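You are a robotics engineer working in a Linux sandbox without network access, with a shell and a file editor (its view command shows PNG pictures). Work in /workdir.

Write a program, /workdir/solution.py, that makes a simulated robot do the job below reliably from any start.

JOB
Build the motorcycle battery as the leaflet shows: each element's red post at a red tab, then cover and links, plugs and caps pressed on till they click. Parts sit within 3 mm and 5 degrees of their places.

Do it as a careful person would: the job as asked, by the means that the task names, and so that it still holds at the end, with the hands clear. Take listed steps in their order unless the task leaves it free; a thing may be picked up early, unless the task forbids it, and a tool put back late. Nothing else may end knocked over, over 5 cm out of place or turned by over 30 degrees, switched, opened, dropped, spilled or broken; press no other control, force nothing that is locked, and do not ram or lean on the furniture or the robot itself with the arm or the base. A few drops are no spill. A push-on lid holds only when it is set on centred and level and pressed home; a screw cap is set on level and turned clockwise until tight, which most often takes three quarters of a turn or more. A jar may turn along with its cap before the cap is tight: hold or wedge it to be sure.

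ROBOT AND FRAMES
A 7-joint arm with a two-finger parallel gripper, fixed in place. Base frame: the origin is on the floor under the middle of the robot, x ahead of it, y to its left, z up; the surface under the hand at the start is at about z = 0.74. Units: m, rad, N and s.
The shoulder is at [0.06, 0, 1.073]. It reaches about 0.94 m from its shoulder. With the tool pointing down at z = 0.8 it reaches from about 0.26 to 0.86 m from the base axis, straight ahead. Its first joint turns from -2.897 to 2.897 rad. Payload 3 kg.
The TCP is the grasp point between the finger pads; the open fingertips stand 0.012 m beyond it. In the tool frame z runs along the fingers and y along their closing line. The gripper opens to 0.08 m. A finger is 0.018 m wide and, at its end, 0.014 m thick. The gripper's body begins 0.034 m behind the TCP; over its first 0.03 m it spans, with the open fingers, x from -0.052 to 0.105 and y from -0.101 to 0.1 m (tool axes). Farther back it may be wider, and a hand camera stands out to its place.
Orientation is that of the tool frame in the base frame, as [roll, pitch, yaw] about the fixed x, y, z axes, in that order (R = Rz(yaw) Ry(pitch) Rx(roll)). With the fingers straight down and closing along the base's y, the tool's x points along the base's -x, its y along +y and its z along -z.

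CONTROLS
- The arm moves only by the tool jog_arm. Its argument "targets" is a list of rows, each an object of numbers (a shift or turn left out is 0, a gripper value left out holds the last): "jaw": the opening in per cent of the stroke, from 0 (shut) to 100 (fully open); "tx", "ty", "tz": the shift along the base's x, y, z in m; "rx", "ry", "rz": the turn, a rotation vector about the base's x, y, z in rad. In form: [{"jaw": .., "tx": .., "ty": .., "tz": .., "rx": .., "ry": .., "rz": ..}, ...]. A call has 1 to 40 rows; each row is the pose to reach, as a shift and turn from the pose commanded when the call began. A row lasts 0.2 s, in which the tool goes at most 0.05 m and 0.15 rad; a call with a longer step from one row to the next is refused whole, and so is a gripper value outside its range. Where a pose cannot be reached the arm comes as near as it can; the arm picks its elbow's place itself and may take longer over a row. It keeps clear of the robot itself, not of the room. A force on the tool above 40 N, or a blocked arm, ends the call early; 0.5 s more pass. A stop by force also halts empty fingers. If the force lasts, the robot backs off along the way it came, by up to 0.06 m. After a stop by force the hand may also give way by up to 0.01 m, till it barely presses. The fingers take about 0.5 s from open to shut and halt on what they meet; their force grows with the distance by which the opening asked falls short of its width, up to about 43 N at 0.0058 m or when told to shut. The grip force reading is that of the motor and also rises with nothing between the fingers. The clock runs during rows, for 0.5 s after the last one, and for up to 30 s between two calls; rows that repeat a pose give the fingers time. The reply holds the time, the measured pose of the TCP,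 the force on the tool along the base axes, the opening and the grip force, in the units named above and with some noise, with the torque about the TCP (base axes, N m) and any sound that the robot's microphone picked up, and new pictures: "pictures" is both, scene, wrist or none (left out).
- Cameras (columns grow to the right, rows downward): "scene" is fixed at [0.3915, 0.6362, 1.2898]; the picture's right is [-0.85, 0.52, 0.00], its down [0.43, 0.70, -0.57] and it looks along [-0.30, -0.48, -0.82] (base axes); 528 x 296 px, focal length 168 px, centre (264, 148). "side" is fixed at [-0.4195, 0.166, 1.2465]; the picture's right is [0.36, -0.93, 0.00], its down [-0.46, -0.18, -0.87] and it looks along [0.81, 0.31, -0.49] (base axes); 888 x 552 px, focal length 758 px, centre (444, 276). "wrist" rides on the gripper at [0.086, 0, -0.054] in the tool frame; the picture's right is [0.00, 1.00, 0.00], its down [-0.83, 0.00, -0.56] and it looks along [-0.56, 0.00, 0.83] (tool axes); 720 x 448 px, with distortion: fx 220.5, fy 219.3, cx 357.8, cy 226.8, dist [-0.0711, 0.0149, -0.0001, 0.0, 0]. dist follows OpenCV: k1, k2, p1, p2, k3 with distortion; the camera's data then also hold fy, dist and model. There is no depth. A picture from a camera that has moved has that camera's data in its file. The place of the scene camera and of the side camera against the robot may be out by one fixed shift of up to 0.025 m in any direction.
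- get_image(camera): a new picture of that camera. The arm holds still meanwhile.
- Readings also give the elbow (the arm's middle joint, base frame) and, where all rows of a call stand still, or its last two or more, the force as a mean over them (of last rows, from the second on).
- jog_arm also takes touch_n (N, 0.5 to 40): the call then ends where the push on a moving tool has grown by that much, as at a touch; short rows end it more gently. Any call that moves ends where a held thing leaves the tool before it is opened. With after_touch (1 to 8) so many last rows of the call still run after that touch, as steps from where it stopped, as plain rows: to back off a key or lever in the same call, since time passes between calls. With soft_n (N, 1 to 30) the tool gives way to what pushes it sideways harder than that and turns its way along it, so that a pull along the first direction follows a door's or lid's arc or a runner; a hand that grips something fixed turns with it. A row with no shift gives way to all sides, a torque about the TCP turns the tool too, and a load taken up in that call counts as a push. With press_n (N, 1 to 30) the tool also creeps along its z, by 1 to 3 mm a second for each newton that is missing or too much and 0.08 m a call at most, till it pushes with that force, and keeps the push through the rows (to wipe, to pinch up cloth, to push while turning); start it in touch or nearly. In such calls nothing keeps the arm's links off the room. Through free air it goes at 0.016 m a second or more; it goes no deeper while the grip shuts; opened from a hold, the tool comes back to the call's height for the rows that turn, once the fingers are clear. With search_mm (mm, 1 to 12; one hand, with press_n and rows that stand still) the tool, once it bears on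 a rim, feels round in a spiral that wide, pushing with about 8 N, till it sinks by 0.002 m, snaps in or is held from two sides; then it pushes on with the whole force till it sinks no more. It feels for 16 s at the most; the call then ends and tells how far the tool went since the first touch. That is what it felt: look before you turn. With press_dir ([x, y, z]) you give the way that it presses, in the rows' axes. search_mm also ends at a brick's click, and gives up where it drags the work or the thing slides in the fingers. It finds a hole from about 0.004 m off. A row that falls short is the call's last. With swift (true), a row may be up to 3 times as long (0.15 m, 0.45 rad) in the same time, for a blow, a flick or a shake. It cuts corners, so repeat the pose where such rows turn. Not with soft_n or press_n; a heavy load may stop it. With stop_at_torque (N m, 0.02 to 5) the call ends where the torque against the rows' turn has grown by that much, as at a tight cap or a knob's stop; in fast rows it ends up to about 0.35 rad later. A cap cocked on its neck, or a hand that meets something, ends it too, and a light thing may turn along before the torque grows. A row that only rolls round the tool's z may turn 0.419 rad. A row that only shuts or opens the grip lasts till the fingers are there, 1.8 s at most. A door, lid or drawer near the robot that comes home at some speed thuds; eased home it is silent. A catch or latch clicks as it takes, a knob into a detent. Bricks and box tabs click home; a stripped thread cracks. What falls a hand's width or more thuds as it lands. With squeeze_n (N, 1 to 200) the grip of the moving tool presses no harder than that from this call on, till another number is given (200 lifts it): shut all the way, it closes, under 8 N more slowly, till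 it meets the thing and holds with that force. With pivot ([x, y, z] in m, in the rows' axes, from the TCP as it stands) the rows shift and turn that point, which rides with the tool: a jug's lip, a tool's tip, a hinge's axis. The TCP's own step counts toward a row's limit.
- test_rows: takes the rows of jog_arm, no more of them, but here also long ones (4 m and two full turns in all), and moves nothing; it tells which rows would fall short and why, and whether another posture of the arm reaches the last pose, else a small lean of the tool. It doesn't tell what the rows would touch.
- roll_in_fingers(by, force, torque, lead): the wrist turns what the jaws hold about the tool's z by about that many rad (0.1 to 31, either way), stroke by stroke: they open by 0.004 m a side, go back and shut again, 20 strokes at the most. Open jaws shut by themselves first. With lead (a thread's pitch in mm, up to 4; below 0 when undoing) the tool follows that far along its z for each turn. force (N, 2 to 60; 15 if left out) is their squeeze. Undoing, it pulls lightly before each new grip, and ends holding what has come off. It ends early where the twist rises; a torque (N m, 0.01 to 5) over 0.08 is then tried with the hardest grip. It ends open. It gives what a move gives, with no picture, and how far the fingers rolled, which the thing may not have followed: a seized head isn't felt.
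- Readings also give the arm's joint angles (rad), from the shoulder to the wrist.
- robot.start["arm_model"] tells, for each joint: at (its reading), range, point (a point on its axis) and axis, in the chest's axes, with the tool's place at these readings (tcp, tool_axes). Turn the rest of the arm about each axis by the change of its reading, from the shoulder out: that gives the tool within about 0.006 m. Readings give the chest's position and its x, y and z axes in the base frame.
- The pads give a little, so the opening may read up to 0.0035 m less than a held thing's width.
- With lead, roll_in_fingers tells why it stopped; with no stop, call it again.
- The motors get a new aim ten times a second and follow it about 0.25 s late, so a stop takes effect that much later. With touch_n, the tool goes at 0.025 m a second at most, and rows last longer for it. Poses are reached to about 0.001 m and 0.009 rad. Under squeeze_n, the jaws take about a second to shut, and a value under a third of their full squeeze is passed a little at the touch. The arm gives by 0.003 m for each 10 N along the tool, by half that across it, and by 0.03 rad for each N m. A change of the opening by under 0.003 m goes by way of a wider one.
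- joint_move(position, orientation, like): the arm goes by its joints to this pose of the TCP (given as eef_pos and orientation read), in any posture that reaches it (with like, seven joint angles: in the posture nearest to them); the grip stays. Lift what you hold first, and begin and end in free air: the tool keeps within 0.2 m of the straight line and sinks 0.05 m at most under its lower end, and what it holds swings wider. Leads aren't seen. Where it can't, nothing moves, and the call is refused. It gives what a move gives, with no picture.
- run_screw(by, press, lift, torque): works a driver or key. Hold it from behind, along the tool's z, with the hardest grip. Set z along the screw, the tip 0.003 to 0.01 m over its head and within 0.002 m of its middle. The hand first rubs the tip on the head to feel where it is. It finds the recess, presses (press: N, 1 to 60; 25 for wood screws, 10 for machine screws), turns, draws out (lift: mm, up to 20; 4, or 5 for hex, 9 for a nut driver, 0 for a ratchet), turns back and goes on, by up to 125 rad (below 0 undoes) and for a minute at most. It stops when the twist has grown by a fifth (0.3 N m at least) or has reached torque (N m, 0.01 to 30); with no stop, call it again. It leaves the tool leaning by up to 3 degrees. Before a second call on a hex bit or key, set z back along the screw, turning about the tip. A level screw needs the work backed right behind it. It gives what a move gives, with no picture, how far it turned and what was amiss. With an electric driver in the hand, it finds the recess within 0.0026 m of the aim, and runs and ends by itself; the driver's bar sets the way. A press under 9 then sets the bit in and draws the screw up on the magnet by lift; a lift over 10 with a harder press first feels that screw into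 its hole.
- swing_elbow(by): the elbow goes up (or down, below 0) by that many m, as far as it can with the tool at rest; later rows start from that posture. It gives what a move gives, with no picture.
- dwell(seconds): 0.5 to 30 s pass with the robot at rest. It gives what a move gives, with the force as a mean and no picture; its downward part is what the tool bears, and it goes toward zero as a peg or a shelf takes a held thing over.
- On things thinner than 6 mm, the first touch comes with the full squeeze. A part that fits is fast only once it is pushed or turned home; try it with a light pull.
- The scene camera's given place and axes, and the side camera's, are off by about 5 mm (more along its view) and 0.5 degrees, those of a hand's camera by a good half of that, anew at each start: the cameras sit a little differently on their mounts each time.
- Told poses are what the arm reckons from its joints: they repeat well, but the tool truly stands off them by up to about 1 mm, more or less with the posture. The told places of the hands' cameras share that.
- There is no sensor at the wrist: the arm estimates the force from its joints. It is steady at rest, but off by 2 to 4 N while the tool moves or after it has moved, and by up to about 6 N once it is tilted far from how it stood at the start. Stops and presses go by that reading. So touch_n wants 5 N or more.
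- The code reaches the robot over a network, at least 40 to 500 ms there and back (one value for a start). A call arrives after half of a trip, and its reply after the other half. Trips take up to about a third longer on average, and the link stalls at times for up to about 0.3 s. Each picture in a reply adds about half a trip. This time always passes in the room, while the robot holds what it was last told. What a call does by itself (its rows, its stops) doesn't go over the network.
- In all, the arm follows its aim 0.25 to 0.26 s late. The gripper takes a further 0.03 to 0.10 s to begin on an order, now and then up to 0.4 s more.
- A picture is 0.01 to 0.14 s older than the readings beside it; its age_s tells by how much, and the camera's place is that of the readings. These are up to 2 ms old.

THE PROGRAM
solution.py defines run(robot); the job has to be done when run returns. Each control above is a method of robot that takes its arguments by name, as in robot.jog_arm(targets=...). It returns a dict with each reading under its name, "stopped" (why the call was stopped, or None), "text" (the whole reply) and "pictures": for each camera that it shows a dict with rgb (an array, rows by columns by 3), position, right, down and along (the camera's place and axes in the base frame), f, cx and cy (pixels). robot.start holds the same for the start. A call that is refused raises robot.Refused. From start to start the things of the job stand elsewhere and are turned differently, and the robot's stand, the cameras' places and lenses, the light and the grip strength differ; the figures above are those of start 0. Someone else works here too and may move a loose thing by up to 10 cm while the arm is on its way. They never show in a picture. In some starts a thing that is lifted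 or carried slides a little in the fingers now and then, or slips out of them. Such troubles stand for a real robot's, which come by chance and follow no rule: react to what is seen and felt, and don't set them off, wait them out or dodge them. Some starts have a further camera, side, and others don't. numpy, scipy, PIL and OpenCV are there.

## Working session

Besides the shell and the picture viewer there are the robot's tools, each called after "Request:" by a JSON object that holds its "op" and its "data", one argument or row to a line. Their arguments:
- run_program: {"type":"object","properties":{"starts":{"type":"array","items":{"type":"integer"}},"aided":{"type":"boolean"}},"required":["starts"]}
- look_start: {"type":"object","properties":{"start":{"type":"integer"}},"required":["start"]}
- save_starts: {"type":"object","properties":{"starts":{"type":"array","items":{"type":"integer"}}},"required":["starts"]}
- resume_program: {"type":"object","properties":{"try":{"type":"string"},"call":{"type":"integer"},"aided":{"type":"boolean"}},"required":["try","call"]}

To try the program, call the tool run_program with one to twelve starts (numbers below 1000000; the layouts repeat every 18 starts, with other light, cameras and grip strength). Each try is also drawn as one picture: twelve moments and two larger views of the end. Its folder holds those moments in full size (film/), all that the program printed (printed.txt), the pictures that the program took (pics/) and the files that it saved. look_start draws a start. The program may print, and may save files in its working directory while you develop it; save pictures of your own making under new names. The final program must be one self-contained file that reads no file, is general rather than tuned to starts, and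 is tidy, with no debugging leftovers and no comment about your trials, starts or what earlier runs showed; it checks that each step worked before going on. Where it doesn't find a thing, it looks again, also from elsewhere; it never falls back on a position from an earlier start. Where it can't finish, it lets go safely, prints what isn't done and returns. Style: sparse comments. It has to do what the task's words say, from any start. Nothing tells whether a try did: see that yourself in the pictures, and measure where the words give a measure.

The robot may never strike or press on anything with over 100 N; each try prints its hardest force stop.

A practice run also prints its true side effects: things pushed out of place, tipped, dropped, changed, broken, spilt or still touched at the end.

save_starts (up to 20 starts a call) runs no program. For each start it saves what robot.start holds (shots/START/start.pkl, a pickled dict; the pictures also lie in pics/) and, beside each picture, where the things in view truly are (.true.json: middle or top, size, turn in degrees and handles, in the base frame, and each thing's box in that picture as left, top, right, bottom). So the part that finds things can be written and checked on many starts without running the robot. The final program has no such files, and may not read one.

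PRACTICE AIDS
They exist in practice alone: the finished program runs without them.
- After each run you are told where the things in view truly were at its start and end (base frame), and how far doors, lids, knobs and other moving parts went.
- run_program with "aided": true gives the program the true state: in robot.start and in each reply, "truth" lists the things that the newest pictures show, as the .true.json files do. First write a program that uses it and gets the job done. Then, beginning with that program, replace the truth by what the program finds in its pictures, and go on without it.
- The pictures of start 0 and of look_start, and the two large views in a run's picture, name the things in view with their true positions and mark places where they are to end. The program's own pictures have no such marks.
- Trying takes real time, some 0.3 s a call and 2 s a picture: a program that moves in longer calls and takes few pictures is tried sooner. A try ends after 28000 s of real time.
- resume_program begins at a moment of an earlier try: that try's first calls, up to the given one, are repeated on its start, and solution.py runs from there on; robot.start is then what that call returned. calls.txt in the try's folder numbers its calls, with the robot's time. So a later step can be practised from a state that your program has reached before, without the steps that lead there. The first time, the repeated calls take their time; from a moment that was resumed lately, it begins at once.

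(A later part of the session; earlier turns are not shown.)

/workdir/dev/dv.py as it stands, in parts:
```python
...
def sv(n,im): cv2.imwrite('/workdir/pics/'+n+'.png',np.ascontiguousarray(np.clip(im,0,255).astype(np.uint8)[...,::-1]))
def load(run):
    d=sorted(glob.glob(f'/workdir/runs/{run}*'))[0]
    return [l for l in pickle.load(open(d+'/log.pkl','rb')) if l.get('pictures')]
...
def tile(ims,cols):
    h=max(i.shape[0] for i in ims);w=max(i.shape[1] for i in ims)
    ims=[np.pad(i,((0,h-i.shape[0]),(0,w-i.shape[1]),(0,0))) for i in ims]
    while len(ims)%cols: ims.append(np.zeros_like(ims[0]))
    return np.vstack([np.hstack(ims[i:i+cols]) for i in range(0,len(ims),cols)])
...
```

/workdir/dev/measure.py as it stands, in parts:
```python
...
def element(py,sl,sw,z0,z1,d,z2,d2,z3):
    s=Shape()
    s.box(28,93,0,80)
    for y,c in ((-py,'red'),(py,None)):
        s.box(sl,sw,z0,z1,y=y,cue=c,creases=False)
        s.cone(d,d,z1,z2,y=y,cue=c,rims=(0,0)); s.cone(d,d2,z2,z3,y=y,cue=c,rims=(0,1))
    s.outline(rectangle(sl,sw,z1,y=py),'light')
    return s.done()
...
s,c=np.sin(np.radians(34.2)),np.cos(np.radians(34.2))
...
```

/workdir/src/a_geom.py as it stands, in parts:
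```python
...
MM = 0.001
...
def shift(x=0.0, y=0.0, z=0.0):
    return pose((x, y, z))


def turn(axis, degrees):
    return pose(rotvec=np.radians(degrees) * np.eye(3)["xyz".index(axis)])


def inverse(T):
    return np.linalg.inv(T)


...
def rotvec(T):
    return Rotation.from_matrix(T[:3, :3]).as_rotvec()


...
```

View /workdir/pics/a.png

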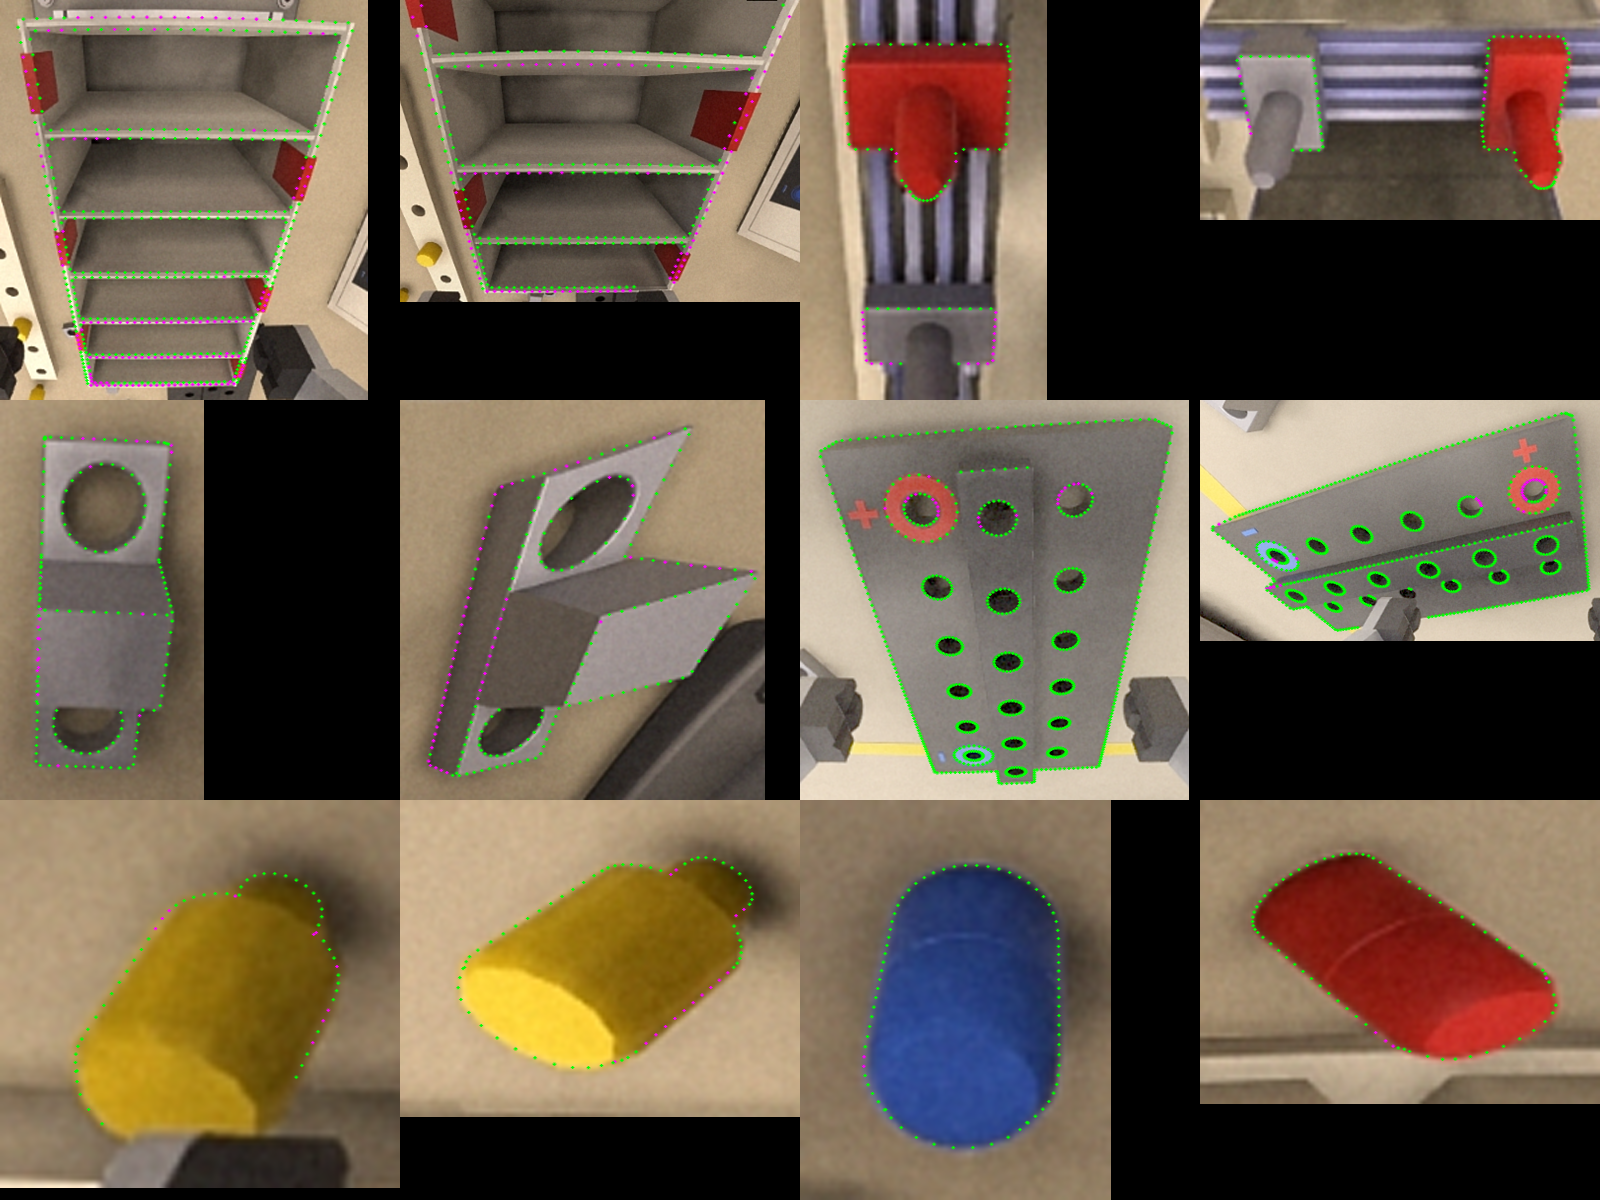

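```bash
cd /workdir
cat src/a_geom.py > dev/exp_head.py; cat >> dev/exp_head.py <<'E'
import pickle,time
np.set_printoptions(suppress=True,precision=2,linewidth=200)
def G(x,y,z,h,tilt=0): return shift(x*MM,y*MM,z*MM)@turn('z',h)@turn('y',-tilt)@turn('y',180)
class A:
    def __init__(s,robot):
        s.r=robot; s.last=robot.start; s.log=[]; s.cmd=s.T
    @property
    def T(s):
        T=np.eye(4);T[:3,:3]=Rotation.from_euler('xyz',s.last['orientation']).as_matrix();T[:3,3]=s.last['eef_pos'];return T
    def go(s,T=None,pic=None,step=0.04,hold=1,jaw=None,quiet=False,**k):
        T=s.cmd if T is None else T
        d=T[:3,3]-s.cmd[:3,3]; w=rotvec(T@inverse(s.cmd))
        n=int(max(1,np.ceil(np.linalg.norm(d)/step),np.ceil(np.linalg.norm(w)/0.14)))
        rows=[dict(zip(('tx','ty','tz','rx','ry','rz'),map(float,np.r_[d,w]*min(1,i/n)))) for i in range(1,n+1+hold)]
        if jaw is not None:
            for r in rows: r['jaw']=jaw/0.8
        if pic: k['pictures']=pic
        s.last=l=s.r.jog_arm(targets=rows,**k)
        s.cmd=s.T if (l['stopped'] or 'press_n' in k or 'soft_n' in k) else T
        extra={a:b for a,b in l.items() if a not in ('stopped','text','time','eef_pos','orientation','wrist_force','wrist_torque','width','grasp_force','joint angles','elbow','chest position','chest axes','truth','pictures',"joints allow a turn about the tool's z of")}
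        if not quiet: print(len(s.log)+1,'at',s.T[:3,3]*1000,'err',(s.T-T)[:3,3]*1000,(1000*rotvec(s.T@inverse(T))).round(),'F',l['wrist_force'],'M',l['wrist_torque'],'w',l['width'],l['grasp_force'],l['stopped'] or '',extra or '')
        s.log.append(l)
        return l
    def truth(s,name,near):
        t=[t for t in s.last.get('truth',[]) if name in t['name']]
        if t:
            t=min(t,key=lambda t:np.linalg.norm(np.array(t['centre'][:2])-np.array(near)*MM)); print('   truth',t['name'],t['centre'],t['yaw'],t['tilt'],t['foot_top_z']); return t
    def save(s): pickle.dump(s.log,open('log.pkl','wb'))
E
cat dev/exp_head.py > solution.py; cat >> solution.py <<'E'
def run(robot):
    a=A(robot)
    slots=[(130,440),(60,440),(130,570),(60,570),(-10,440),(-10,570)]
    for k,(cell,(x,y)) in enumerate(zip((0,2,4,1,3,5),slots)):
        q=k not in (0,3)
        cx=330+33*(cell-2.5); h=180 if cell%2==0 else 0
        a.go(G(x,y,900,180),jaw=80,quiet=q)
        a.go(G(x,y,849,180),step=0.02,quiet=q)
        a.go(jaw=0,hold=3,pic='wrist'); a.truth('element',(x,y))
        a.go(G(x,y,975,180),step=0.025,pic=None if q else 'wrist',quiet=q)
        if h==0: a.go(G((x+cx)/2,500,975,90),quiet=q)
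        a.go(G(cx,515,956,h),pic='wrist'); a.truth('element',(cx,515))
        a.go(G(cx,515,935,h),step=0.005,touch_n=8)
        a.go(G(cx,515,845,h),step=0.005,touch_n=8,pic='wrist'); a.truth('element',(cx,515))
        if k==0: print(a.last['text'])
        a.go(jaw=72,hold=2,quiet=q)
        a.go(G(cx,515,930,h),pic='wrist',quiet=q); a.truth('element',(cx,515))
        if h==0: a.go(G(230,500,930,90),quiet=True)
    a.go(G(330,530,930,90),pic='wrist',jaw=80)
    a.go(G(520,520,930,45),pic='wrist'); a.truth('cover',(0,0))
    a.save()
E
```

```text
(no output)
```

Request:
{"op": "run_program", "data": {
  "starts": [0],
  "aided": true
}}

```text
start 0: the program ran to its end; ended at 133 s after 62 calls; force stops 1, the hardest at 40 N; side effects: none; picture: runs/004_start0/film.png
truly, at the start (base frame, m): cell element middle [-0.01, 0.44, 0.801], turned 0.0 degrees; cell element middle [0.06, 0.44, 0.801], turned 0.0 degrees; cell element middle [0.13, 0.44, 0.801], turned 0.0 degrees; cell element middle [-0.01, 0.57, 0.801], turned 0.0 degrees; cell element middle [0.06, 0.57, 0.801], turned 0.0 degrees; cell element middle [0.13, 0.57, 0.801], turned 0.0 degrees; motorcycle battery cover middle [0.604, 0.588, 0.753], turned 4.0 degrees; cell link middle [0.496, 0.442, 0.751], turned 105.0 degrees; cell link middle [0.549, 0.481, 0.751], turned 80.0 degrees; cell link middle [0.592, 0.464, 0.751], turned -92.0 degrees; cell link middle [0.689, 0.485, 0.751], turned -155.0 degrees; cell link middle [0.707, 0.384, 0.751], turned -133.0 degrees; push-in vent plug middle [0.228, 0.371, 0.753], turned -81.0 degrees; push-in vent plug middle [0.363, 0.334, 0.753], turned -79.0 degrees; push-in vent plug middle [0.423, 0.316, 0.753], turned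 56.0 degrees; push-in vent plug middle [0.478, 0.38, 0.758], turned 0.0 degrees
truly, at the end (base frame, m): cell element middle [-0.093, 0.441, 0.755], turned 180.0 degrees; cell element middle [0.019, 0.441, 0.774], turned 0.0 degrees; cell element middle [0.304, 0.515, 0.81], turned 0.0 degrees; cell element middle [-0.079, 0.568, 0.761], turned 180.0 degrees; cell element middle [0.023, 0.571, 0.779], turned 0.0 degrees; cell element middle [0.096, 0.57, 0.785], turned 0.0 degrees; motorcycle battery cover middle [0.604, 0.588, 0.753], turned 4.0 degrees; cell link middle [0.496, 0.442, 0.751], turned 105.0 degrees; cell link middle [0.549, 0.481, 0.751], turned 80.0 degrees; cell link middle [0.592, 0.464, 0.751], turned -92.0 degrees; cell link middle [0.689, 0.485, 0.751], turned -155.0 degrees; cell link middle [0.707, 0.384, 0.751], turned -133.0 degrees; push-in vent plug middle [0.228, 0.371, 0.753], turned -81.0 degrees; push-in vent plug middle [0.363, 0.334, 0.753], turned -79.0 degrees; push-in vent plug middle [0.423, 0.316, 0.753], turned 56.0 degrees; push-in vent plug middle [0.478, 0.38, 0.758], turned 0.0 degrees
 [0.01, -0.03, 0.07] w 0.0 33.1  {'stops so far': '1, the hardest at 40 N'}
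   truth cell element [0.303, 0.515, 0.81] 0.0 8 [0.752, 0.868]
45 at [347.2 514.9 934.8] err [ 0.7 -0.1 -0.2] [-2.  9.  2.] F [0.5, 0.4, 0.5] M [-0.04, -0.02, 0.19] w 0.0 33.0  {'stops so far': '1, the hardest at 40 N'}
46 at [347.3 514.6 867.2] err [ 0.8 -0.4 22.2] [-2.  9.  2.] F [0.3, 0.9, 1.0] M [-0.1, 0.15, 0.2] w 0.0 33.1 stopped in row 17: the force on the tool changed by as much as was asked; the commanded pose now lies on the row's line, as far along as the tool got {'stops so far': '1, the hardest at 40 N', 'stopped in row 17': "the force on the tool changed by as much as was asked; the commanded pose now lies on the row's line, as far along as the tool got"}
   truth cell element [0.303, 0.515, 0.81] 0.0 8 [0.752, 0.868]
   truth cell element [0.304, 0.515, 0.81] 0.0 8 [0.752, 0.868]
52 at [-10.7 569.8 848.5] err [-0.7 -0.2 -0.5] [-4.  3.  0.] F [0.9, 0.3, 0.6] M [0.07, 0.03, -0.17] w 0.0 33.5  {'mean force': [0.51, 0.46, 0.49], 'stops so far': '1, the hardest at 40 N'}
   truth cell element [0.023, 0.571, 0.779] 0.0 75 [0.751, 0.807]
55 at [412.7 515.  955.4] err [ 0.2  0.  -0.6] [ 2. -5. -6.] F [0.3, 1.6, -0.1] M [-0.09, -0.12, 0.06] w 0.0 32.8  {'stops so far': '1, the hardest at 40 N'}
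   truth cell element [0.304, 0.515, 0.81] 0.0 8 [0.752, 0.868]
56 at [412.8 515.1 934.9] err [ 0.3  0.1 -0.1] [ 2. -5. -4.] F [0.3, 1.7, -0.5] M [-0.09, -0.07, 0.12] w 0.0 34.2  {'stops so far': '1, the hardest at 40 N'}
57 at [412.2 514.9 876.5] err [-0.3 -0.1 31.5] [ 2. -5. -4.] F [0.4, -1.1, 2.1] M [0.08, 0.05, 0.05] w 0.0 33.1 stopped in row 15: the force on the tool changed by as much as was asked; the commanded pose now lies on the row's line, as far along as the tool got {'stops so far': '1, the hardest at 40 N', 'stopped in row 15': "the force on the tool changed by as much as was asked; the commanded pose now lies on the row's line, as far along as the tool got"}
   truth cell element [0.304, 0.515, 0.81] 0.0 8 [0.752, 0.868]
   truth cell element [0.304, 0.515, 0.81] 0.0 8 [0.752, 0.868]
61 at [330.1 529.7 929.8] err [ 0.1 -0.3 -0.2] [-0. -4. -0.] F [0.1, -0.5, -0.9] M [0.0, 0.03, -0.19] w 0.0799 0.0  {'stops so far': '1, the hardest at 40 N'}
62 at [520.2 519.7 929.4] err [ 0.2 -0.3 -0.6] [ 3.  3. -2.] F [1.2, -0.8, 0.1] M [0.14, 0.08, 0.11] w 0.0799 0.0  {'stops so far': '1, the hardest at 40 N'}
   truth motorcycle battery cover [0.604, 0.588, 0.753] 4.0 0 [0.74, 0.766]
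```

```bash
cd /workdir; head -30 runs/004_start0/printed.txt | cut -c1-220 | grep -v chest; python3 - <<'E'
import sys; sys.path.insert(0,'dev')
from dv import *
L=load('004')
sv('a',tile([l['pictures']['wrist']['rgb'][60:448,100:620] for l in L[:4]],2))
E
```

```text
1 at [130.3 440.4 900. ] err [0.3 0.4 0. ] [-2. -2. -2.] F [1.1, 1.1, 0.4] M [-0.22, 0.29, 0.11] w 0.0801 0.0  
2 at [129.8 439.8 848.9] err [-0.2 -0.2 -0.1] [-2. -2. -4.] F [2.1, -1.2, 0.7] M [0.13, 0.16, -0.07] w 0.0801 0.1  
3 at [129.8 439.9 848.9] err [-0.2 -0.1 -0.1] [-2. -2. -4.] F [1.9, -1.3, 0.1] M [0.15, 0.08, -0.07] w 0.0607 43.6  {'mean force': [1.93, -1.25, 0.37]}
   truth cell element [0.13, 0.44, 0.801] 0.0 0 [0.745, 0.858]
4 at [130.  440.  974.6] err [ 0.   0.  -0.4] [-2. -2. -4.] F [1.1, -0.8, -6.4] M [0.15, 0.05, -0.04] w 0.0607 42.8  
5 at [247.7 514.7 955.5] err [ 0.2 -0.3 -0.5] [-2. -2. -4.] F [-0.3, 0.2, -6.9] M [-0.07, -0.09, -0.18] w 0.0607 42.9  
   truth cell element [0.248, 0.515, 0.908] 0.0 0 [0.852, 0.964]
6 at [247.2 515.5 935.2] err [-0.3  0.5  0.2] [-2. -2. -4.] F [-0.6, 1.1, -6.0] M [0.03, -0.05, -0.06] w 0.0607 43.1  
7 at [247.  515.3 856.1] err [-0.5  0.3 11.1] [-2.  0. -4.] F [-0.5, 1.0, -6.1] M [-0.05, -0.18, 0.05] w 0.0607 43.3 stopped in row 19: the force on the tool changed by as much as was asked; the commanded pose now lies o
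   truth cell element [0.247, 0.515, 0.809] 0.0 0 [0.752, 0.865]
time: 18.0
eef_pos: [0.247, 0.5153, 0.8561]
orientation: [3.14, 0.0, -0.004]
wrist_force: [-0.5, 1.0, -6.1]
wrist_torque: [-0.05, -0.18, 0.05]
width: 0.0607
grasp_force: 43.3
joint angles: [1.452, 0.354, -0.222, 2.227, 0.138, 0.574, -2.011]
elbow: [0.0999, 0.181, 1.342]
joints allow a turn about the tool's z of: [4.712, -2.443]
stopped in row 19: the force on the tool changed by as much as was asked; the commanded pose now lies on the row's line, as far along as the tool got
8 at [247.4 515.2 855.9] err [ 0.4 -0.1 -0.2] [ 3. -2.  2.] F [-1.7, 0.6, -0.3] M [0.0, -0.13, 0.1] w 0.068 0.1  {'mean force': [-1.9, 0.43, -1.47]}
9 at [248.3 514.4 927.2] err [ 0.8 -0.6 -2.8] [2. 5. 7.] F [-0.6, -0.8, -8.5] M [0.18, 0.0, 0.13] w 0.068 0.0  
   truth cell element [0.248, 0.515, 0.88] 0.0 1 [0.823, 0.936]
12 at [ 64.6 445.3 895.2] err [0.3 0.3 0.7] [-2.  1.  4.] F [5.0, 1.9, 2.4] M [-0.25, 0.15, 0.18] w 0.0607 43.2  {'mean force': [3.6, -0.36, 5.69], 'stops so far': '1, the hardest at 40 N'}
   truth cell element [0.063, 0.446, 0.848] 2.0 4 [0.79, 0.906]
14 at [313.5 515.2 955.2] err [ 0.   0.2 -0.8] [ 4. -3.  2.] F [1.3, 0.6, -7.0] M [-0.22, 0.24, -0.12] w 0.0607 43.2  {'stops so far': '1, the hardest at 40 N'}
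   truth cell element [0.312, 0.515, 0.908] 2.0 4 [0.85, 0.965]
```

View /workdir/pics/a.png

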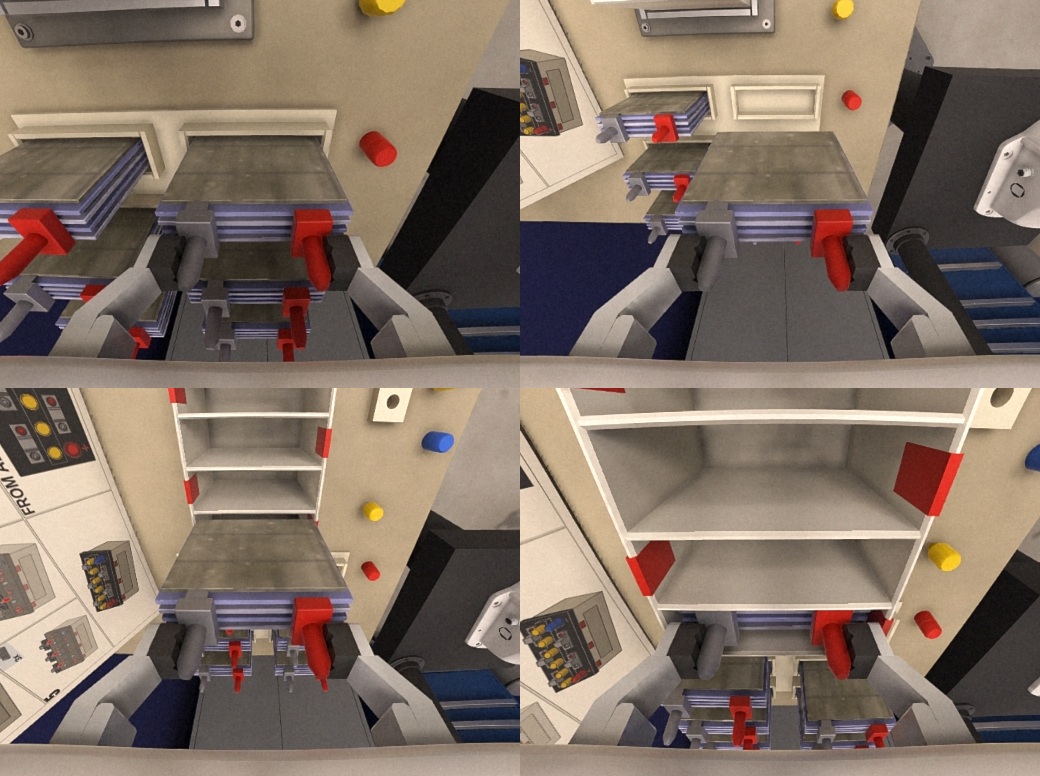

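```bash
cd /workdir; python3 - <<'E'
import sys; sys.path.insert(0,'dev')
from dv import *
L=load('004')
g=lambda im:255*(im/255.)**0.6
sv('a',tile([cv2.resize(g(L[i]['pictures']['wrist']['rgb'][240:380,220:500]),None,fx=3.5,fy=3.5,interpolation=cv2.INTER_CUBIC) for i in (3,4)],1))
A=pickle.load(open('runs/004_start0/log.pkl','rb'))
for l in A[7:12]: print(l['eef_pos'],l['width'],l['grasp_force'],l['wrist_force'],l['stopped'],l['time'])
E
```

```text
[0.2474, 0.5152, 0.8559] 0.068 0.1 [-1.7, 0.6, -0.3] None 19.4
[0.2483, 0.5144, 0.9272] 0.068 0.0 [-0.6, -0.8, -8.5] None 20.5
[0.0609, 0.4394, 0.8982] 0.0706 0.0 [1.3, 1.1, -8.7] None 22.5
[0.0643, 0.445, 0.8945] 0.0686 0.0 [1.1, -0.6, -5.5] stopped in row 3: the force on the tool passed its limit at 40 N (the readings are from after the stop); the commanded pose is now the measured one 23.6
[0.0646, 0.4453, 0.8952] 0.0607 43.2 [5.0, 1.9, 2.4] None 25.3
```

View /workdir/pics/a.png

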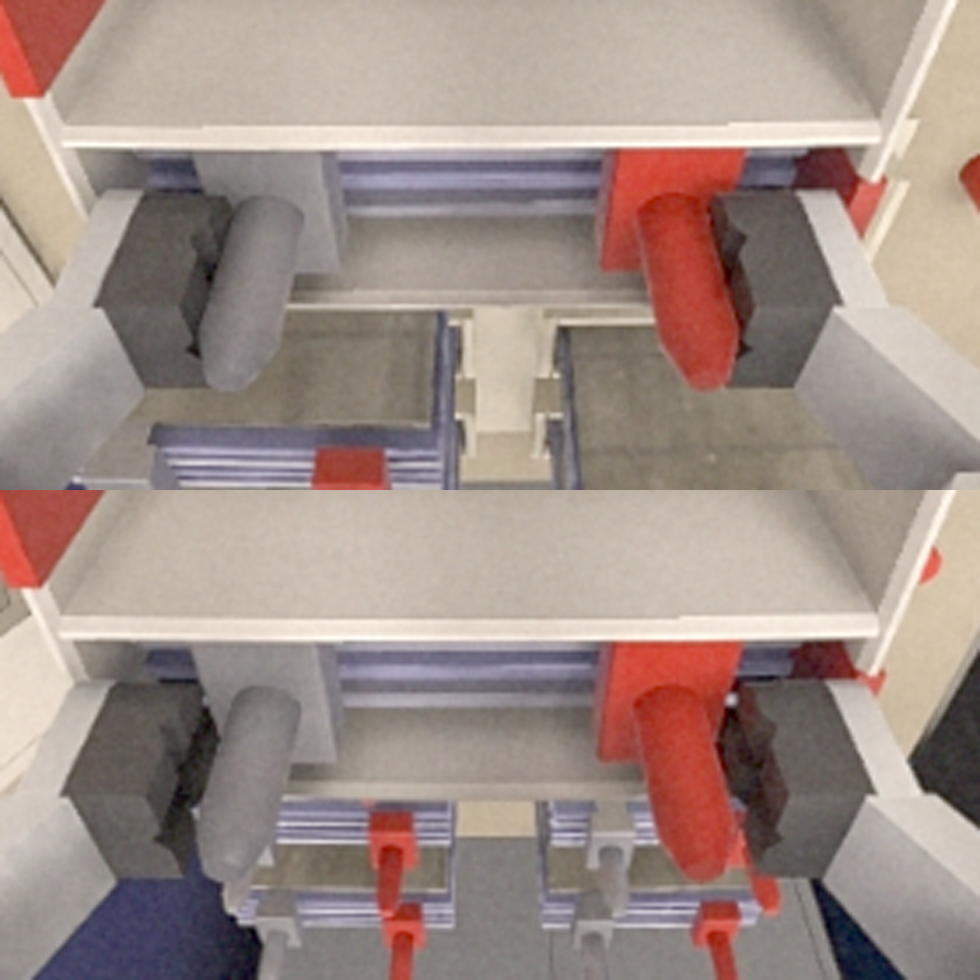

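```bash
cd /workdir
sed -i "s/extra={a:b for a,b in l.items() if a not in (/extra={a:b for a,b in l.items() if not a.startswith('stop') and a not in ('mean force',/; s/l\['stopped'\] or '',extra/(l['stopped'] or '')[:70],extra/" dev/exp_head.py
cat dev/exp_head.py > solution.py; cat >> solution.py <<'E'
def run(robot):
    a=A(robot)
    slots=[(130,440),(60,440),(130,570),(60,570),(-10,440),(-10,570)]
    for k,(cell,(x,y)) in enumerate(zip((0,2,4,1,3,5),slots)):
        q=True
        cx=330+33*(cell-2.5); h=180 if cell%2==0 else 0
        a.go(G(x,y,900,180),jaw=80,quiet=q)
        a.go(G(x,y,852,180),step=0.02,quiet=q)
        a.go(jaw=0,hold=3,quiet=q)
        a.go(G(x,y,985,180),step=0.025,quiet=q)
        if h==0: a.go(G((x+cx)/2,500,985,90),quiet=q)
        a.go(G(cx,515,980,h),quiet=q)
        a.go(G(cx,515,958,h),pic='wrist'); a.truth('element',(cx,515))
        a.go(G(cx,515,850,h),step=0.005,touch_n=8)
        a.go(jaw=66,hold=2,quiet=q)
        a.go(G(cx,515,930,h),pic='wrist',quiet=q); a.truth('element',(cx,515))
        if h==0: a.go(G(230,500,930,90),quiet=True)
    a.go(G(330,530,930,90),pic='wrist',jaw=80)
    a.go(G(580,560,900,0))
    a.go(G(590,570,820,0),pic='wrist'); t=a.truth('cover',(0,0))
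    C=shift(*t['centre'][:2],0.74)@turn('z',t['yaw']); g=G(-66,0,28,0)
    a.go(C@shift(z=.03)@g,jaw=45)
    a.go(C@g,step=.01,pic='wrist');a.truth('cover',(0,0))
    a.go(jaw=0,hold=3)
    a.go(C@shift(z=.03)@g,step=.01,pic='wrist');a.truth('cover',(0,0))
    a.go(C@shift(z=.17)@g,step=.02)
    B=shift(.33,.515,.84)
    a.go(B@shift(z=.07)@g,step=.02)
    a.go(B@shift(z=.032)@g,step=.02,pic='wrist');a.truth('cover',(0,0))
    a.go(B@shift(z=-.01)@g,step=.003,touch_n=8,pic='wrist');a.truth('cover',(0,0))
    a.save()
E
```

```text
(no output)
```

Request:
{"op": "run_program", "data": {
  "starts": [0],
  "aided": true
}}

```text
start 0: the program ran to its end; ended at 156 s after 71 calls; force stops 0; side effects: bat cover is still touched; picture: runs/005_start0/film.png
truly, at the start (base frame, m): cell element middle [-0.01, 0.44, 0.801], turned 0.0 degrees; cell element middle [0.06, 0.44, 0.801], turned 0.0 degrees; cell element middle [0.13, 0.44, 0.801], turned 0.0 degrees; cell element middle [-0.01, 0.57, 0.801], turned 0.0 degrees; cell element middle [0.06, 0.57, 0.801], turned 0.0 degrees; cell element middle [0.13, 0.57, 0.801], turned 0.0 degrees; motorcycle battery cover middle [0.604, 0.588, 0.753], turned 4.0 degrees; cell link middle [0.496, 0.442, 0.751], turned 105.0 degrees; cell link middle [0.549, 0.481, 0.751], turned 80.0 degrees; cell link middle [0.592, 0.464, 0.751], turned -92.0 degrees; cell link middle [0.689, 0.485, 0.751], turned -155.0 degrees; cell link middle [0.707, 0.384, 0.751], turned -133.0 degrees; push-in vent plug middle [0.228, 0.371, 0.753], turned -81.0 degrees; push-in vent plug middle [0.363, 0.334, 0.753], turned -79.0 degrees; push-in vent plug middle [0.423, 0.316, 0.753], turned 56.0 degrees; push-in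 vent plug middle [0.478, 0.38, 0.758], turned 0.0 degrees
truly, at the end (base frame, m): cell element middle [0.346, 0.515, 0.808], turned -180.0 degrees; cell element middle [0.314, 0.515, 0.808], turned 0.0 degrees; cell element middle [0.248, 0.515, 0.808], turned 0.0 degrees; cell element middle [0.413, 0.516, 0.808], turned 180.0 degrees; cell element middle [0.28, 0.516, 0.808], turned 180.0 degrees; cell element middle [0.38, 0.515, 0.808], turned 0.0 degrees; motorcycle battery cover middle [0.33, 0.515, 0.852], turned 0.0 degrees; cell link middle [0.496, 0.442, 0.751], turned 105.0 degrees; cell link middle [0.549, 0.481, 0.751], turned 80.0 degrees; cell link middle [0.592, 0.464, 0.751], turned -92.0 degrees; cell link middle [0.689, 0.485, 0.751], turned -155.0 degrees; cell link middle [0.707, 0.384, 0.751], turned -133.0 degrees; push-in vent plug middle [0.228, 0.371, 0.753], turned -81.0 degrees; push-in vent plug middle [0.363, 0.334, 0.753], turned -79.0 degrees; push-in vent plug middle [0.423, 0.316, 0.753], turned 56.0 degrees; push-in vent plug middle [0.478, 0.38, 0.758], turned 0.0 degrees
346, 0.514, 0.907] -180.0 0 [0.851, 0.964]
46 at [346.2 514.2 859.3] err [-0.3 -0.8  9.3] [4. 0. 9.] F [0.7, -1.0, -5.2] M [0.12, -0.02, 0.11] w 0.0607 43.3 stopped in row 22: the force on the tool changed by as much as was ask 
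   truth cell element [0.346, 0.515, 0.808] -180.0 0 [0.752, 0.865]
56 at [412.7 515.5 957.4] err [ 0.2  0.5 -0.6] [ 2. -0. -8.] F [0.6, 0.3, -5.5] M [0.04, 0.15, 0.08] w 0.0607 43.4  
   truth cell element [0.413, 0.516, 0.907] 180.0 0 [0.85, 0.964]
57 at [412.7 515.9 858.9] err [0.2 0.9 8.9] [ 2. -0. -5.] F [0.7, 0.7, -5.0] M [-0.18, 0.05, -0.03] w 0.0607 42.6 stopped in row 22: the force on the tool changed by as much as was ask 
   truth cell element [0.413, 0.516, 0.808] 180.0 0 [0.752, 0.865]
61 at [330.6 529.2 930. ] err [ 0.6 -0.8  0. ] [ 4.  2. -0.] F [0.2, -0.2, -0.8] M [0.03, -0.07, -0.02] w 0.0796 0.0  
62 at [579.5 559.1 899.6] err [-0.5 -0.9 -0.4] [-8.  2. -0.] F [-1.4, 1.6, 0.4] M [-0.14, -0.14, 0.07] w 0.0796 0.1  
63 at [590.1 569.4 819.5] err [ 0.1 -0.6 -0.5] [-4. -0.  3.] F [-0.4, 0.8, -0.6] M [-0.11, -0.15, -0.03] w 0.0796 0.1  
   truth motorcycle battery cover [0.604, 0.588, 0.753] 4.0 0 [0.74, 0.766]
64 at [538.2 583.2 798.3] err [ 0.04 -0.2   0.3 ] [-2.  2. -1.] F [0.8, 0.5, -0.3] M [-0.01, 0.02, 0.0] w 0.0447 0.0  
65 at [538.2 582.1 768. ] err [ 0.04 -1.3   0.  ] [-2.  4. -3.] F [1.7, 0.7, -1.7] M [0.03, -0.02, 0.11] w 0.0447 0.0  
   truth motorcycle battery cover [0.604, 0.588, 0.753] 4.0 0 [0.74, 0.766]
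66 at [538.2 582.9 767.9] err [ 0.04 -0.5  -0.1 ] [-2.  5. -1.] F [1.0, 1.2, 0.0] M [-0.23, -0.25, -0.18] w 0.0216 42.8  
67 at [538.5 582.9 797.6] err [ 0.34 -0.5  -0.4 ] [-6.  4. -1.] F [0.2, -0.8, -2.9] M [0.1, 0.04, -0.08] w 0.0216 43.1  
   truth motorcycle battery cover [0.604, 0.587, 0.783] 4.0 0 [0.769, 0.796]
68 at [538.2 583.6 938.2] err [0.04 0.2  0.2 ] [-4.  4. -1.] F [0.1, -0.1, -2.0] M [0.09, 0.02, -0.01] w 0.0216 43.6  
69 at [264.  514.1 938.2] err [ 0.  -0.9  0.2] [-4. -2.  1.] F [2.3, -0.7, -2.3] M [0.17, 0.28, 0.01] w 0.0216 43.7  
70 at [263.7 514.7 900.1] err [-0.3 -0.3  0.1] [-4. -0.  1.] F [-0.3, 2.6, -3.8] M [-0.03, -0.02, 0.02] w 0.0216 43.6  
   truth motorcycle battery cover [0.329, 0.515, 0.885] 0.0 0 [0.872, 0.899]
71 at [263.9 514.7 866.9] err [-0.1 -0.3  8.9] [-2.  2. -0.] F [1.9, -0.7, -0.4] M [0.22, 0.36, -0.02] w 0.0216 43.3 stopped in row 15: the force on the tool changed by as much as was ask 
   truth motorcycle battery cover [0.33, 0.515, 0.852] 0.0 0 [0.839, 0.865]
```

```bash
cd /workdir
cat dev/exp_head.py > solution.py; cat >> solution.py <<'E'
def run(robot):
    a=A(robot)
    a.go(jaw=40,hold=2)
    a.go(G(264,515,900,0),jaw=40)
    a.go(G(330,515,900,0),jaw=0,hold=2)
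    a.go(G(330,515,870,0),step=.003,touch_n=8)
    a.go(hold=8,press_n=30)
    a.go(G(330,515,920,0),jaw=80,pic='wrist'); a.truth('cover',(0,0))
    a.go(G(330,540,920,90),pic='wrist')
    links=[(495.6,442,105),(549,481,80),(592,464,88),(688.5,485,25),(707,384,47)]
    for k,((x,y,h),(tx,ty)) in enumerate(zip(links,((-66,26),(0,26),(66,26),(-33,-26),(33,-26)))):
        q=k>0
        a.go(G(x,y,920,h),jaw=32,quiet=q)
        a.go(G(x,y,790,h),quiet=q,pic='wrist'); a.truth('link',(x,y))
        a.go(G(x,y,760,h),step=.01,quiet=q)
        a.go(jaw=0,hold=3,pic='wrist')
        a.go(G(x,y,920,h),quiet=q)
        a.go(G(330+tx,515+ty,900,0),quiet=q)
        a.go(G(330+tx,515+ty,890,0),pic='wrist',quiet=q); a.truth('link',(330+tx,515+ty))
        a.go(G(330+tx,515+ty,865,0),step=.003,touch_n=6,pic='wrist'); a.truth('link',(330+tx,515+ty))
        a.go(hold=8,press_n=25)
        a.go(jaw=24,hold=2,quiet=q)
        a.go(G(330+tx,515+ty,920,0),pic='wrist',quiet=q); a.truth('link',(330+tx,515+ty))
    for k,((x,y),(tx,ty),z,zt,h) in enumerate((((131.3,344.8),(-82.5,-26),762,854,90),((307.4,318),(82.5,-26),762,854,90),((228,371.4),(-82.5,0),764,856,0),((362.6,334.4),(-49.5,0),764,856,0))):
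        q=k%2
        a.go(G(x,y,930,h),jaw=36,quiet=q)
        a.go(G(x,y,z+30,h),quiet=q)
        a.go(G(x,y,z,h),step=.01,quiet=q)
        a.go(jaw=0,hold=3,pic='wrist')
        a.go(G(x,y,930,h),quiet=q)
        a.go(G(330+tx,515+ty,930,h),quiet=q)
        a.go(G(330+tx,515+ty,z-740+870,h),pic='wrist',quiet=q)
        a.go(G(330+tx,515+ty,z-740+zt-8,h),step=.003,touch_n=6,pic='wrist')
        a.go(hold=8,press_n=25)
        a.go(jaw=25,hold=2,quiet=q)
        a.go(G(330+tx,515+ty,930,h),pic='wrist',quiet=q)
        if k>1: a.truth('plug',(330+tx,515+ty))
    a.go(G(330,510,900,90),pic='wrist',jaw=80)
    a.save()
E
```

```text
(no output)
```

Request:
{"op": "resume_program", "data": {
  "try": "runs/005_start0",
  "call": 71,
  "aided": true
}}

```text
start 0: the program ran to its end; ended at 350 s after 107 calls; force stops 7, the hardest at 49 N; side effects: bat plug1 is still touched; picture: runs/006_start0/film.png
truly, at the start (base frame, m): cell element middle [-0.01, 0.44, 0.801], turned 0.0 degrees; cell element middle [0.06, 0.44, 0.801], turned 0.0 degrees; cell element middle [0.13, 0.44, 0.801], turned 0.0 degrees; cell element middle [-0.01, 0.57, 0.801], turned 0.0 degrees; cell element middle [0.06, 0.57, 0.801], turned 0.0 degrees; cell element middle [0.13, 0.57, 0.801], turned 0.0 degrees; motorcycle battery cover middle [0.604, 0.588, 0.753], turned 4.0 degrees; cell link middle [0.496, 0.442, 0.751], turned 105.0 degrees; cell link middle [0.549, 0.481, 0.751], turned 80.0 degrees; cell link middle [0.592, 0.464, 0.751], turned -92.0 degrees; cell link middle [0.689, 0.485, 0.751], turned -155.0 degrees; cell link middle [0.707, 0.384, 0.751], turned -133.0 degrees; push-in vent plug middle [0.228, 0.371, 0.753], turned -81.0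 degrees; push-in vent plug middle [0.363, 0.334, 0.753], turned -79.0 degrees; push-in vent plug middle [0.423, 0.316, 0.753], turned 56.0 degrees; push-in vent plug middle [0.478, 0.38, 0.758], turned 0.0 degrees
truly, at the end (base frame, m): cell element middle [0.347, 0.515, 0.808], turned -180.0 degrees; cell element middle [0.314, 0.515, 0.808], turned 0.0 degrees; cell element middle [0.248, 0.514, 0.808], turned 0.0 degrees; cell element middle [0.413, 0.516, 0.808], turned -180.0 degrees; cell element middle [0.282, 0.516, 0.808], turned -180.0 degrees; cell element middle [0.38, 0.515, 0.808], turned 0.0 degrees; motorcycle battery cover middle [0.331, 0.514, 0.852], turned 0.0 degrees; cell link middle [0.265, 0.541, 0.865], turned 4.0 degrees; cell link middle [0.331, 0.54, 0.865], turned 0.0 degrees; cell link middle [0.398, 0.542, 0.865], turned -180.0 degrees; cell link middle [0.689, 0.485, 0.751], turned -155.0 degrees; cell link middle [0.365, 0.488, 0.865], turned -180.0 degrees; push-in vent plug middle [0.228, 0.371, 0.753], turned -81.0 degrees; push-in vent plug middle [0.289, 0.507, 0.875], turned -97.0 degrees; push-in vent plug middle [0.423, 0.316, 0.753], turned 56.0 degrees; push-in vent plug middle [0.478, 0.38, 0.758], turned 0.0 degrees
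 [0.1, 0.09, -0.13] w 0.0187 43.0  
81 at [412.6 488.8 868.1] err [ 0.1 -0.2  0.1] [ 0.  2. -2.] F [1.5, 0.4, 0.7] M [0.04, 0.19, 0.09] w 0.0187 43.3  
82 at [413.  489.2 866.2] err [ 0.5  0.2 -1.8] [ 2.  1. -2.] F [-3.0, -4.5, 25.4] M [-0.39, 0.14, -0.04] w 0.0187 42.2  {'heard': 'snap'}
85 at [227.9 371.  916.9] err [ -0.1  -0.4 -13.1] [2. 4. 6.] F [2.1, -0.6, -1.5] M [0.02, 0.16, 0.08] w 0.0359 0.0  
86 at [227.3 370.4 819. ] err [-0.7 -1.  25. ] [7. 4. 7.] F [-0.5, -0.1, -1.1] M [-0.01, -0.08, 0.08] w 0.0359 0.0 stopped in row 5: the force on the tool passed its limit at 40 N (the  
87 at [229.5 376.7 809.4] err [ 1.5  5.3 45.4] [133. -23.  26.] F [0.9, 0.5, -0.1] M [-0.07, 0.31, -0.07] w 0.0359 0.0 stopped in row 5: the force on the tool passed its limit at 49 N (the  
88 at [229.9 376.2 809.8] err [ 0.4 -0.5  0.4] [-22.  -1.  -8.] F [0.7, 0.8, 0.6] M [0.07, 0.07, 0.15] w 0.0 33.2  
89 at [228.  370.2 930.2] err [ 0.  -1.2  0.2] [-34.   0.  -2.] F [0.9, 0.8, -0.8] M [0.06, -0.06, 0.0] w 0.0 33.5  
90 at [248.1 514.  929.6] err [ 0.6 -1.  -0.4] [-34.   0.  -2.] F [0.4, 0.7, 0.0] M [0.12, 0.05, -0.01] w 0.0 33.0  
91 at [248.  514.2 894.1] err [ 0.5 -0.8  0.1] [-32.   0.  -2.] F [0.0, -0.2, -0.3] M [0.07, -0.01, 0.04] w 0.0 33.3  
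92 at [247.7 514.2 877.6] err [ 0.2 -0.8  5.6] [-32.   0.  -2.] F [0.5, 0.3, 2.1] M [0.01, 0.1, 0.17] w 0.0 33.3 stopped in row 8: the force on the tool changed by as much as was aske 
93 at [247.8 514.2 877.3] err [ 0.1  0.  -0.3] [14. -2.  0.] F [-2.1, -5.6, 24.3] M [0.25, 0.18, 0.06] w 0.0 33.5  
94 at [247.7 518.7 880.4] err [-0.1  4.5  3.1] [ 7. -1.  2.] F [0.0, 8.2, 4.6] M [0.08, 0.02, -0.07] w 0.0242 0.0  {'heard': 'pop'}
95 at [247.3 514.2 918.6] err [ -0.2  -0.8 -11.4] [-18.   2.  -1.] F [0.4, 2.1, 0.0] M [-0.07, -0.09, -0.06] w 0.0251 0.0  
   truth push-in vent plug [0.228, 0.371, 0.753] -81.0 0 [0.74, 0.767]
99 at [363.7 334.5 765.4] err [ 1.  -0.4 -0.5] [-10.   4.   0.] F [0.8, 0.0, -0.6] M [0.1, 0.07, -0.07] w 0.0176 43.2  
103 at [281.1 514.9 889.3] err [ 0.6 -0.1 17.3] [-9. -0.  2.] F [0.8, -1.2, 0.3] M [0.09, 0.19, -0.1] w 0.0176 42.9 stopped in row 4: the force on the tool changed by as much as was aske 
104 at [281.2 515.5 888.8] err [ 0.1  0.6 -0.5] [19.  2. -0.] F [-2.9, -9.4, 25.1] M [0.4, 0.33, 0.04] w 0.0176 42.9  
   truth push-in vent plug [0.281, 0.515, 0.871] -77.0 0 [0.857, 0.884]
107 at [334.1 509.6 899.1] err [ 4.1 -0.4 -0.9] [ 7. -2.  4.] F [6.5, -2.8, 21.6] M [-0.29, 0.79, 0.24] w 0.0792 0.2
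```

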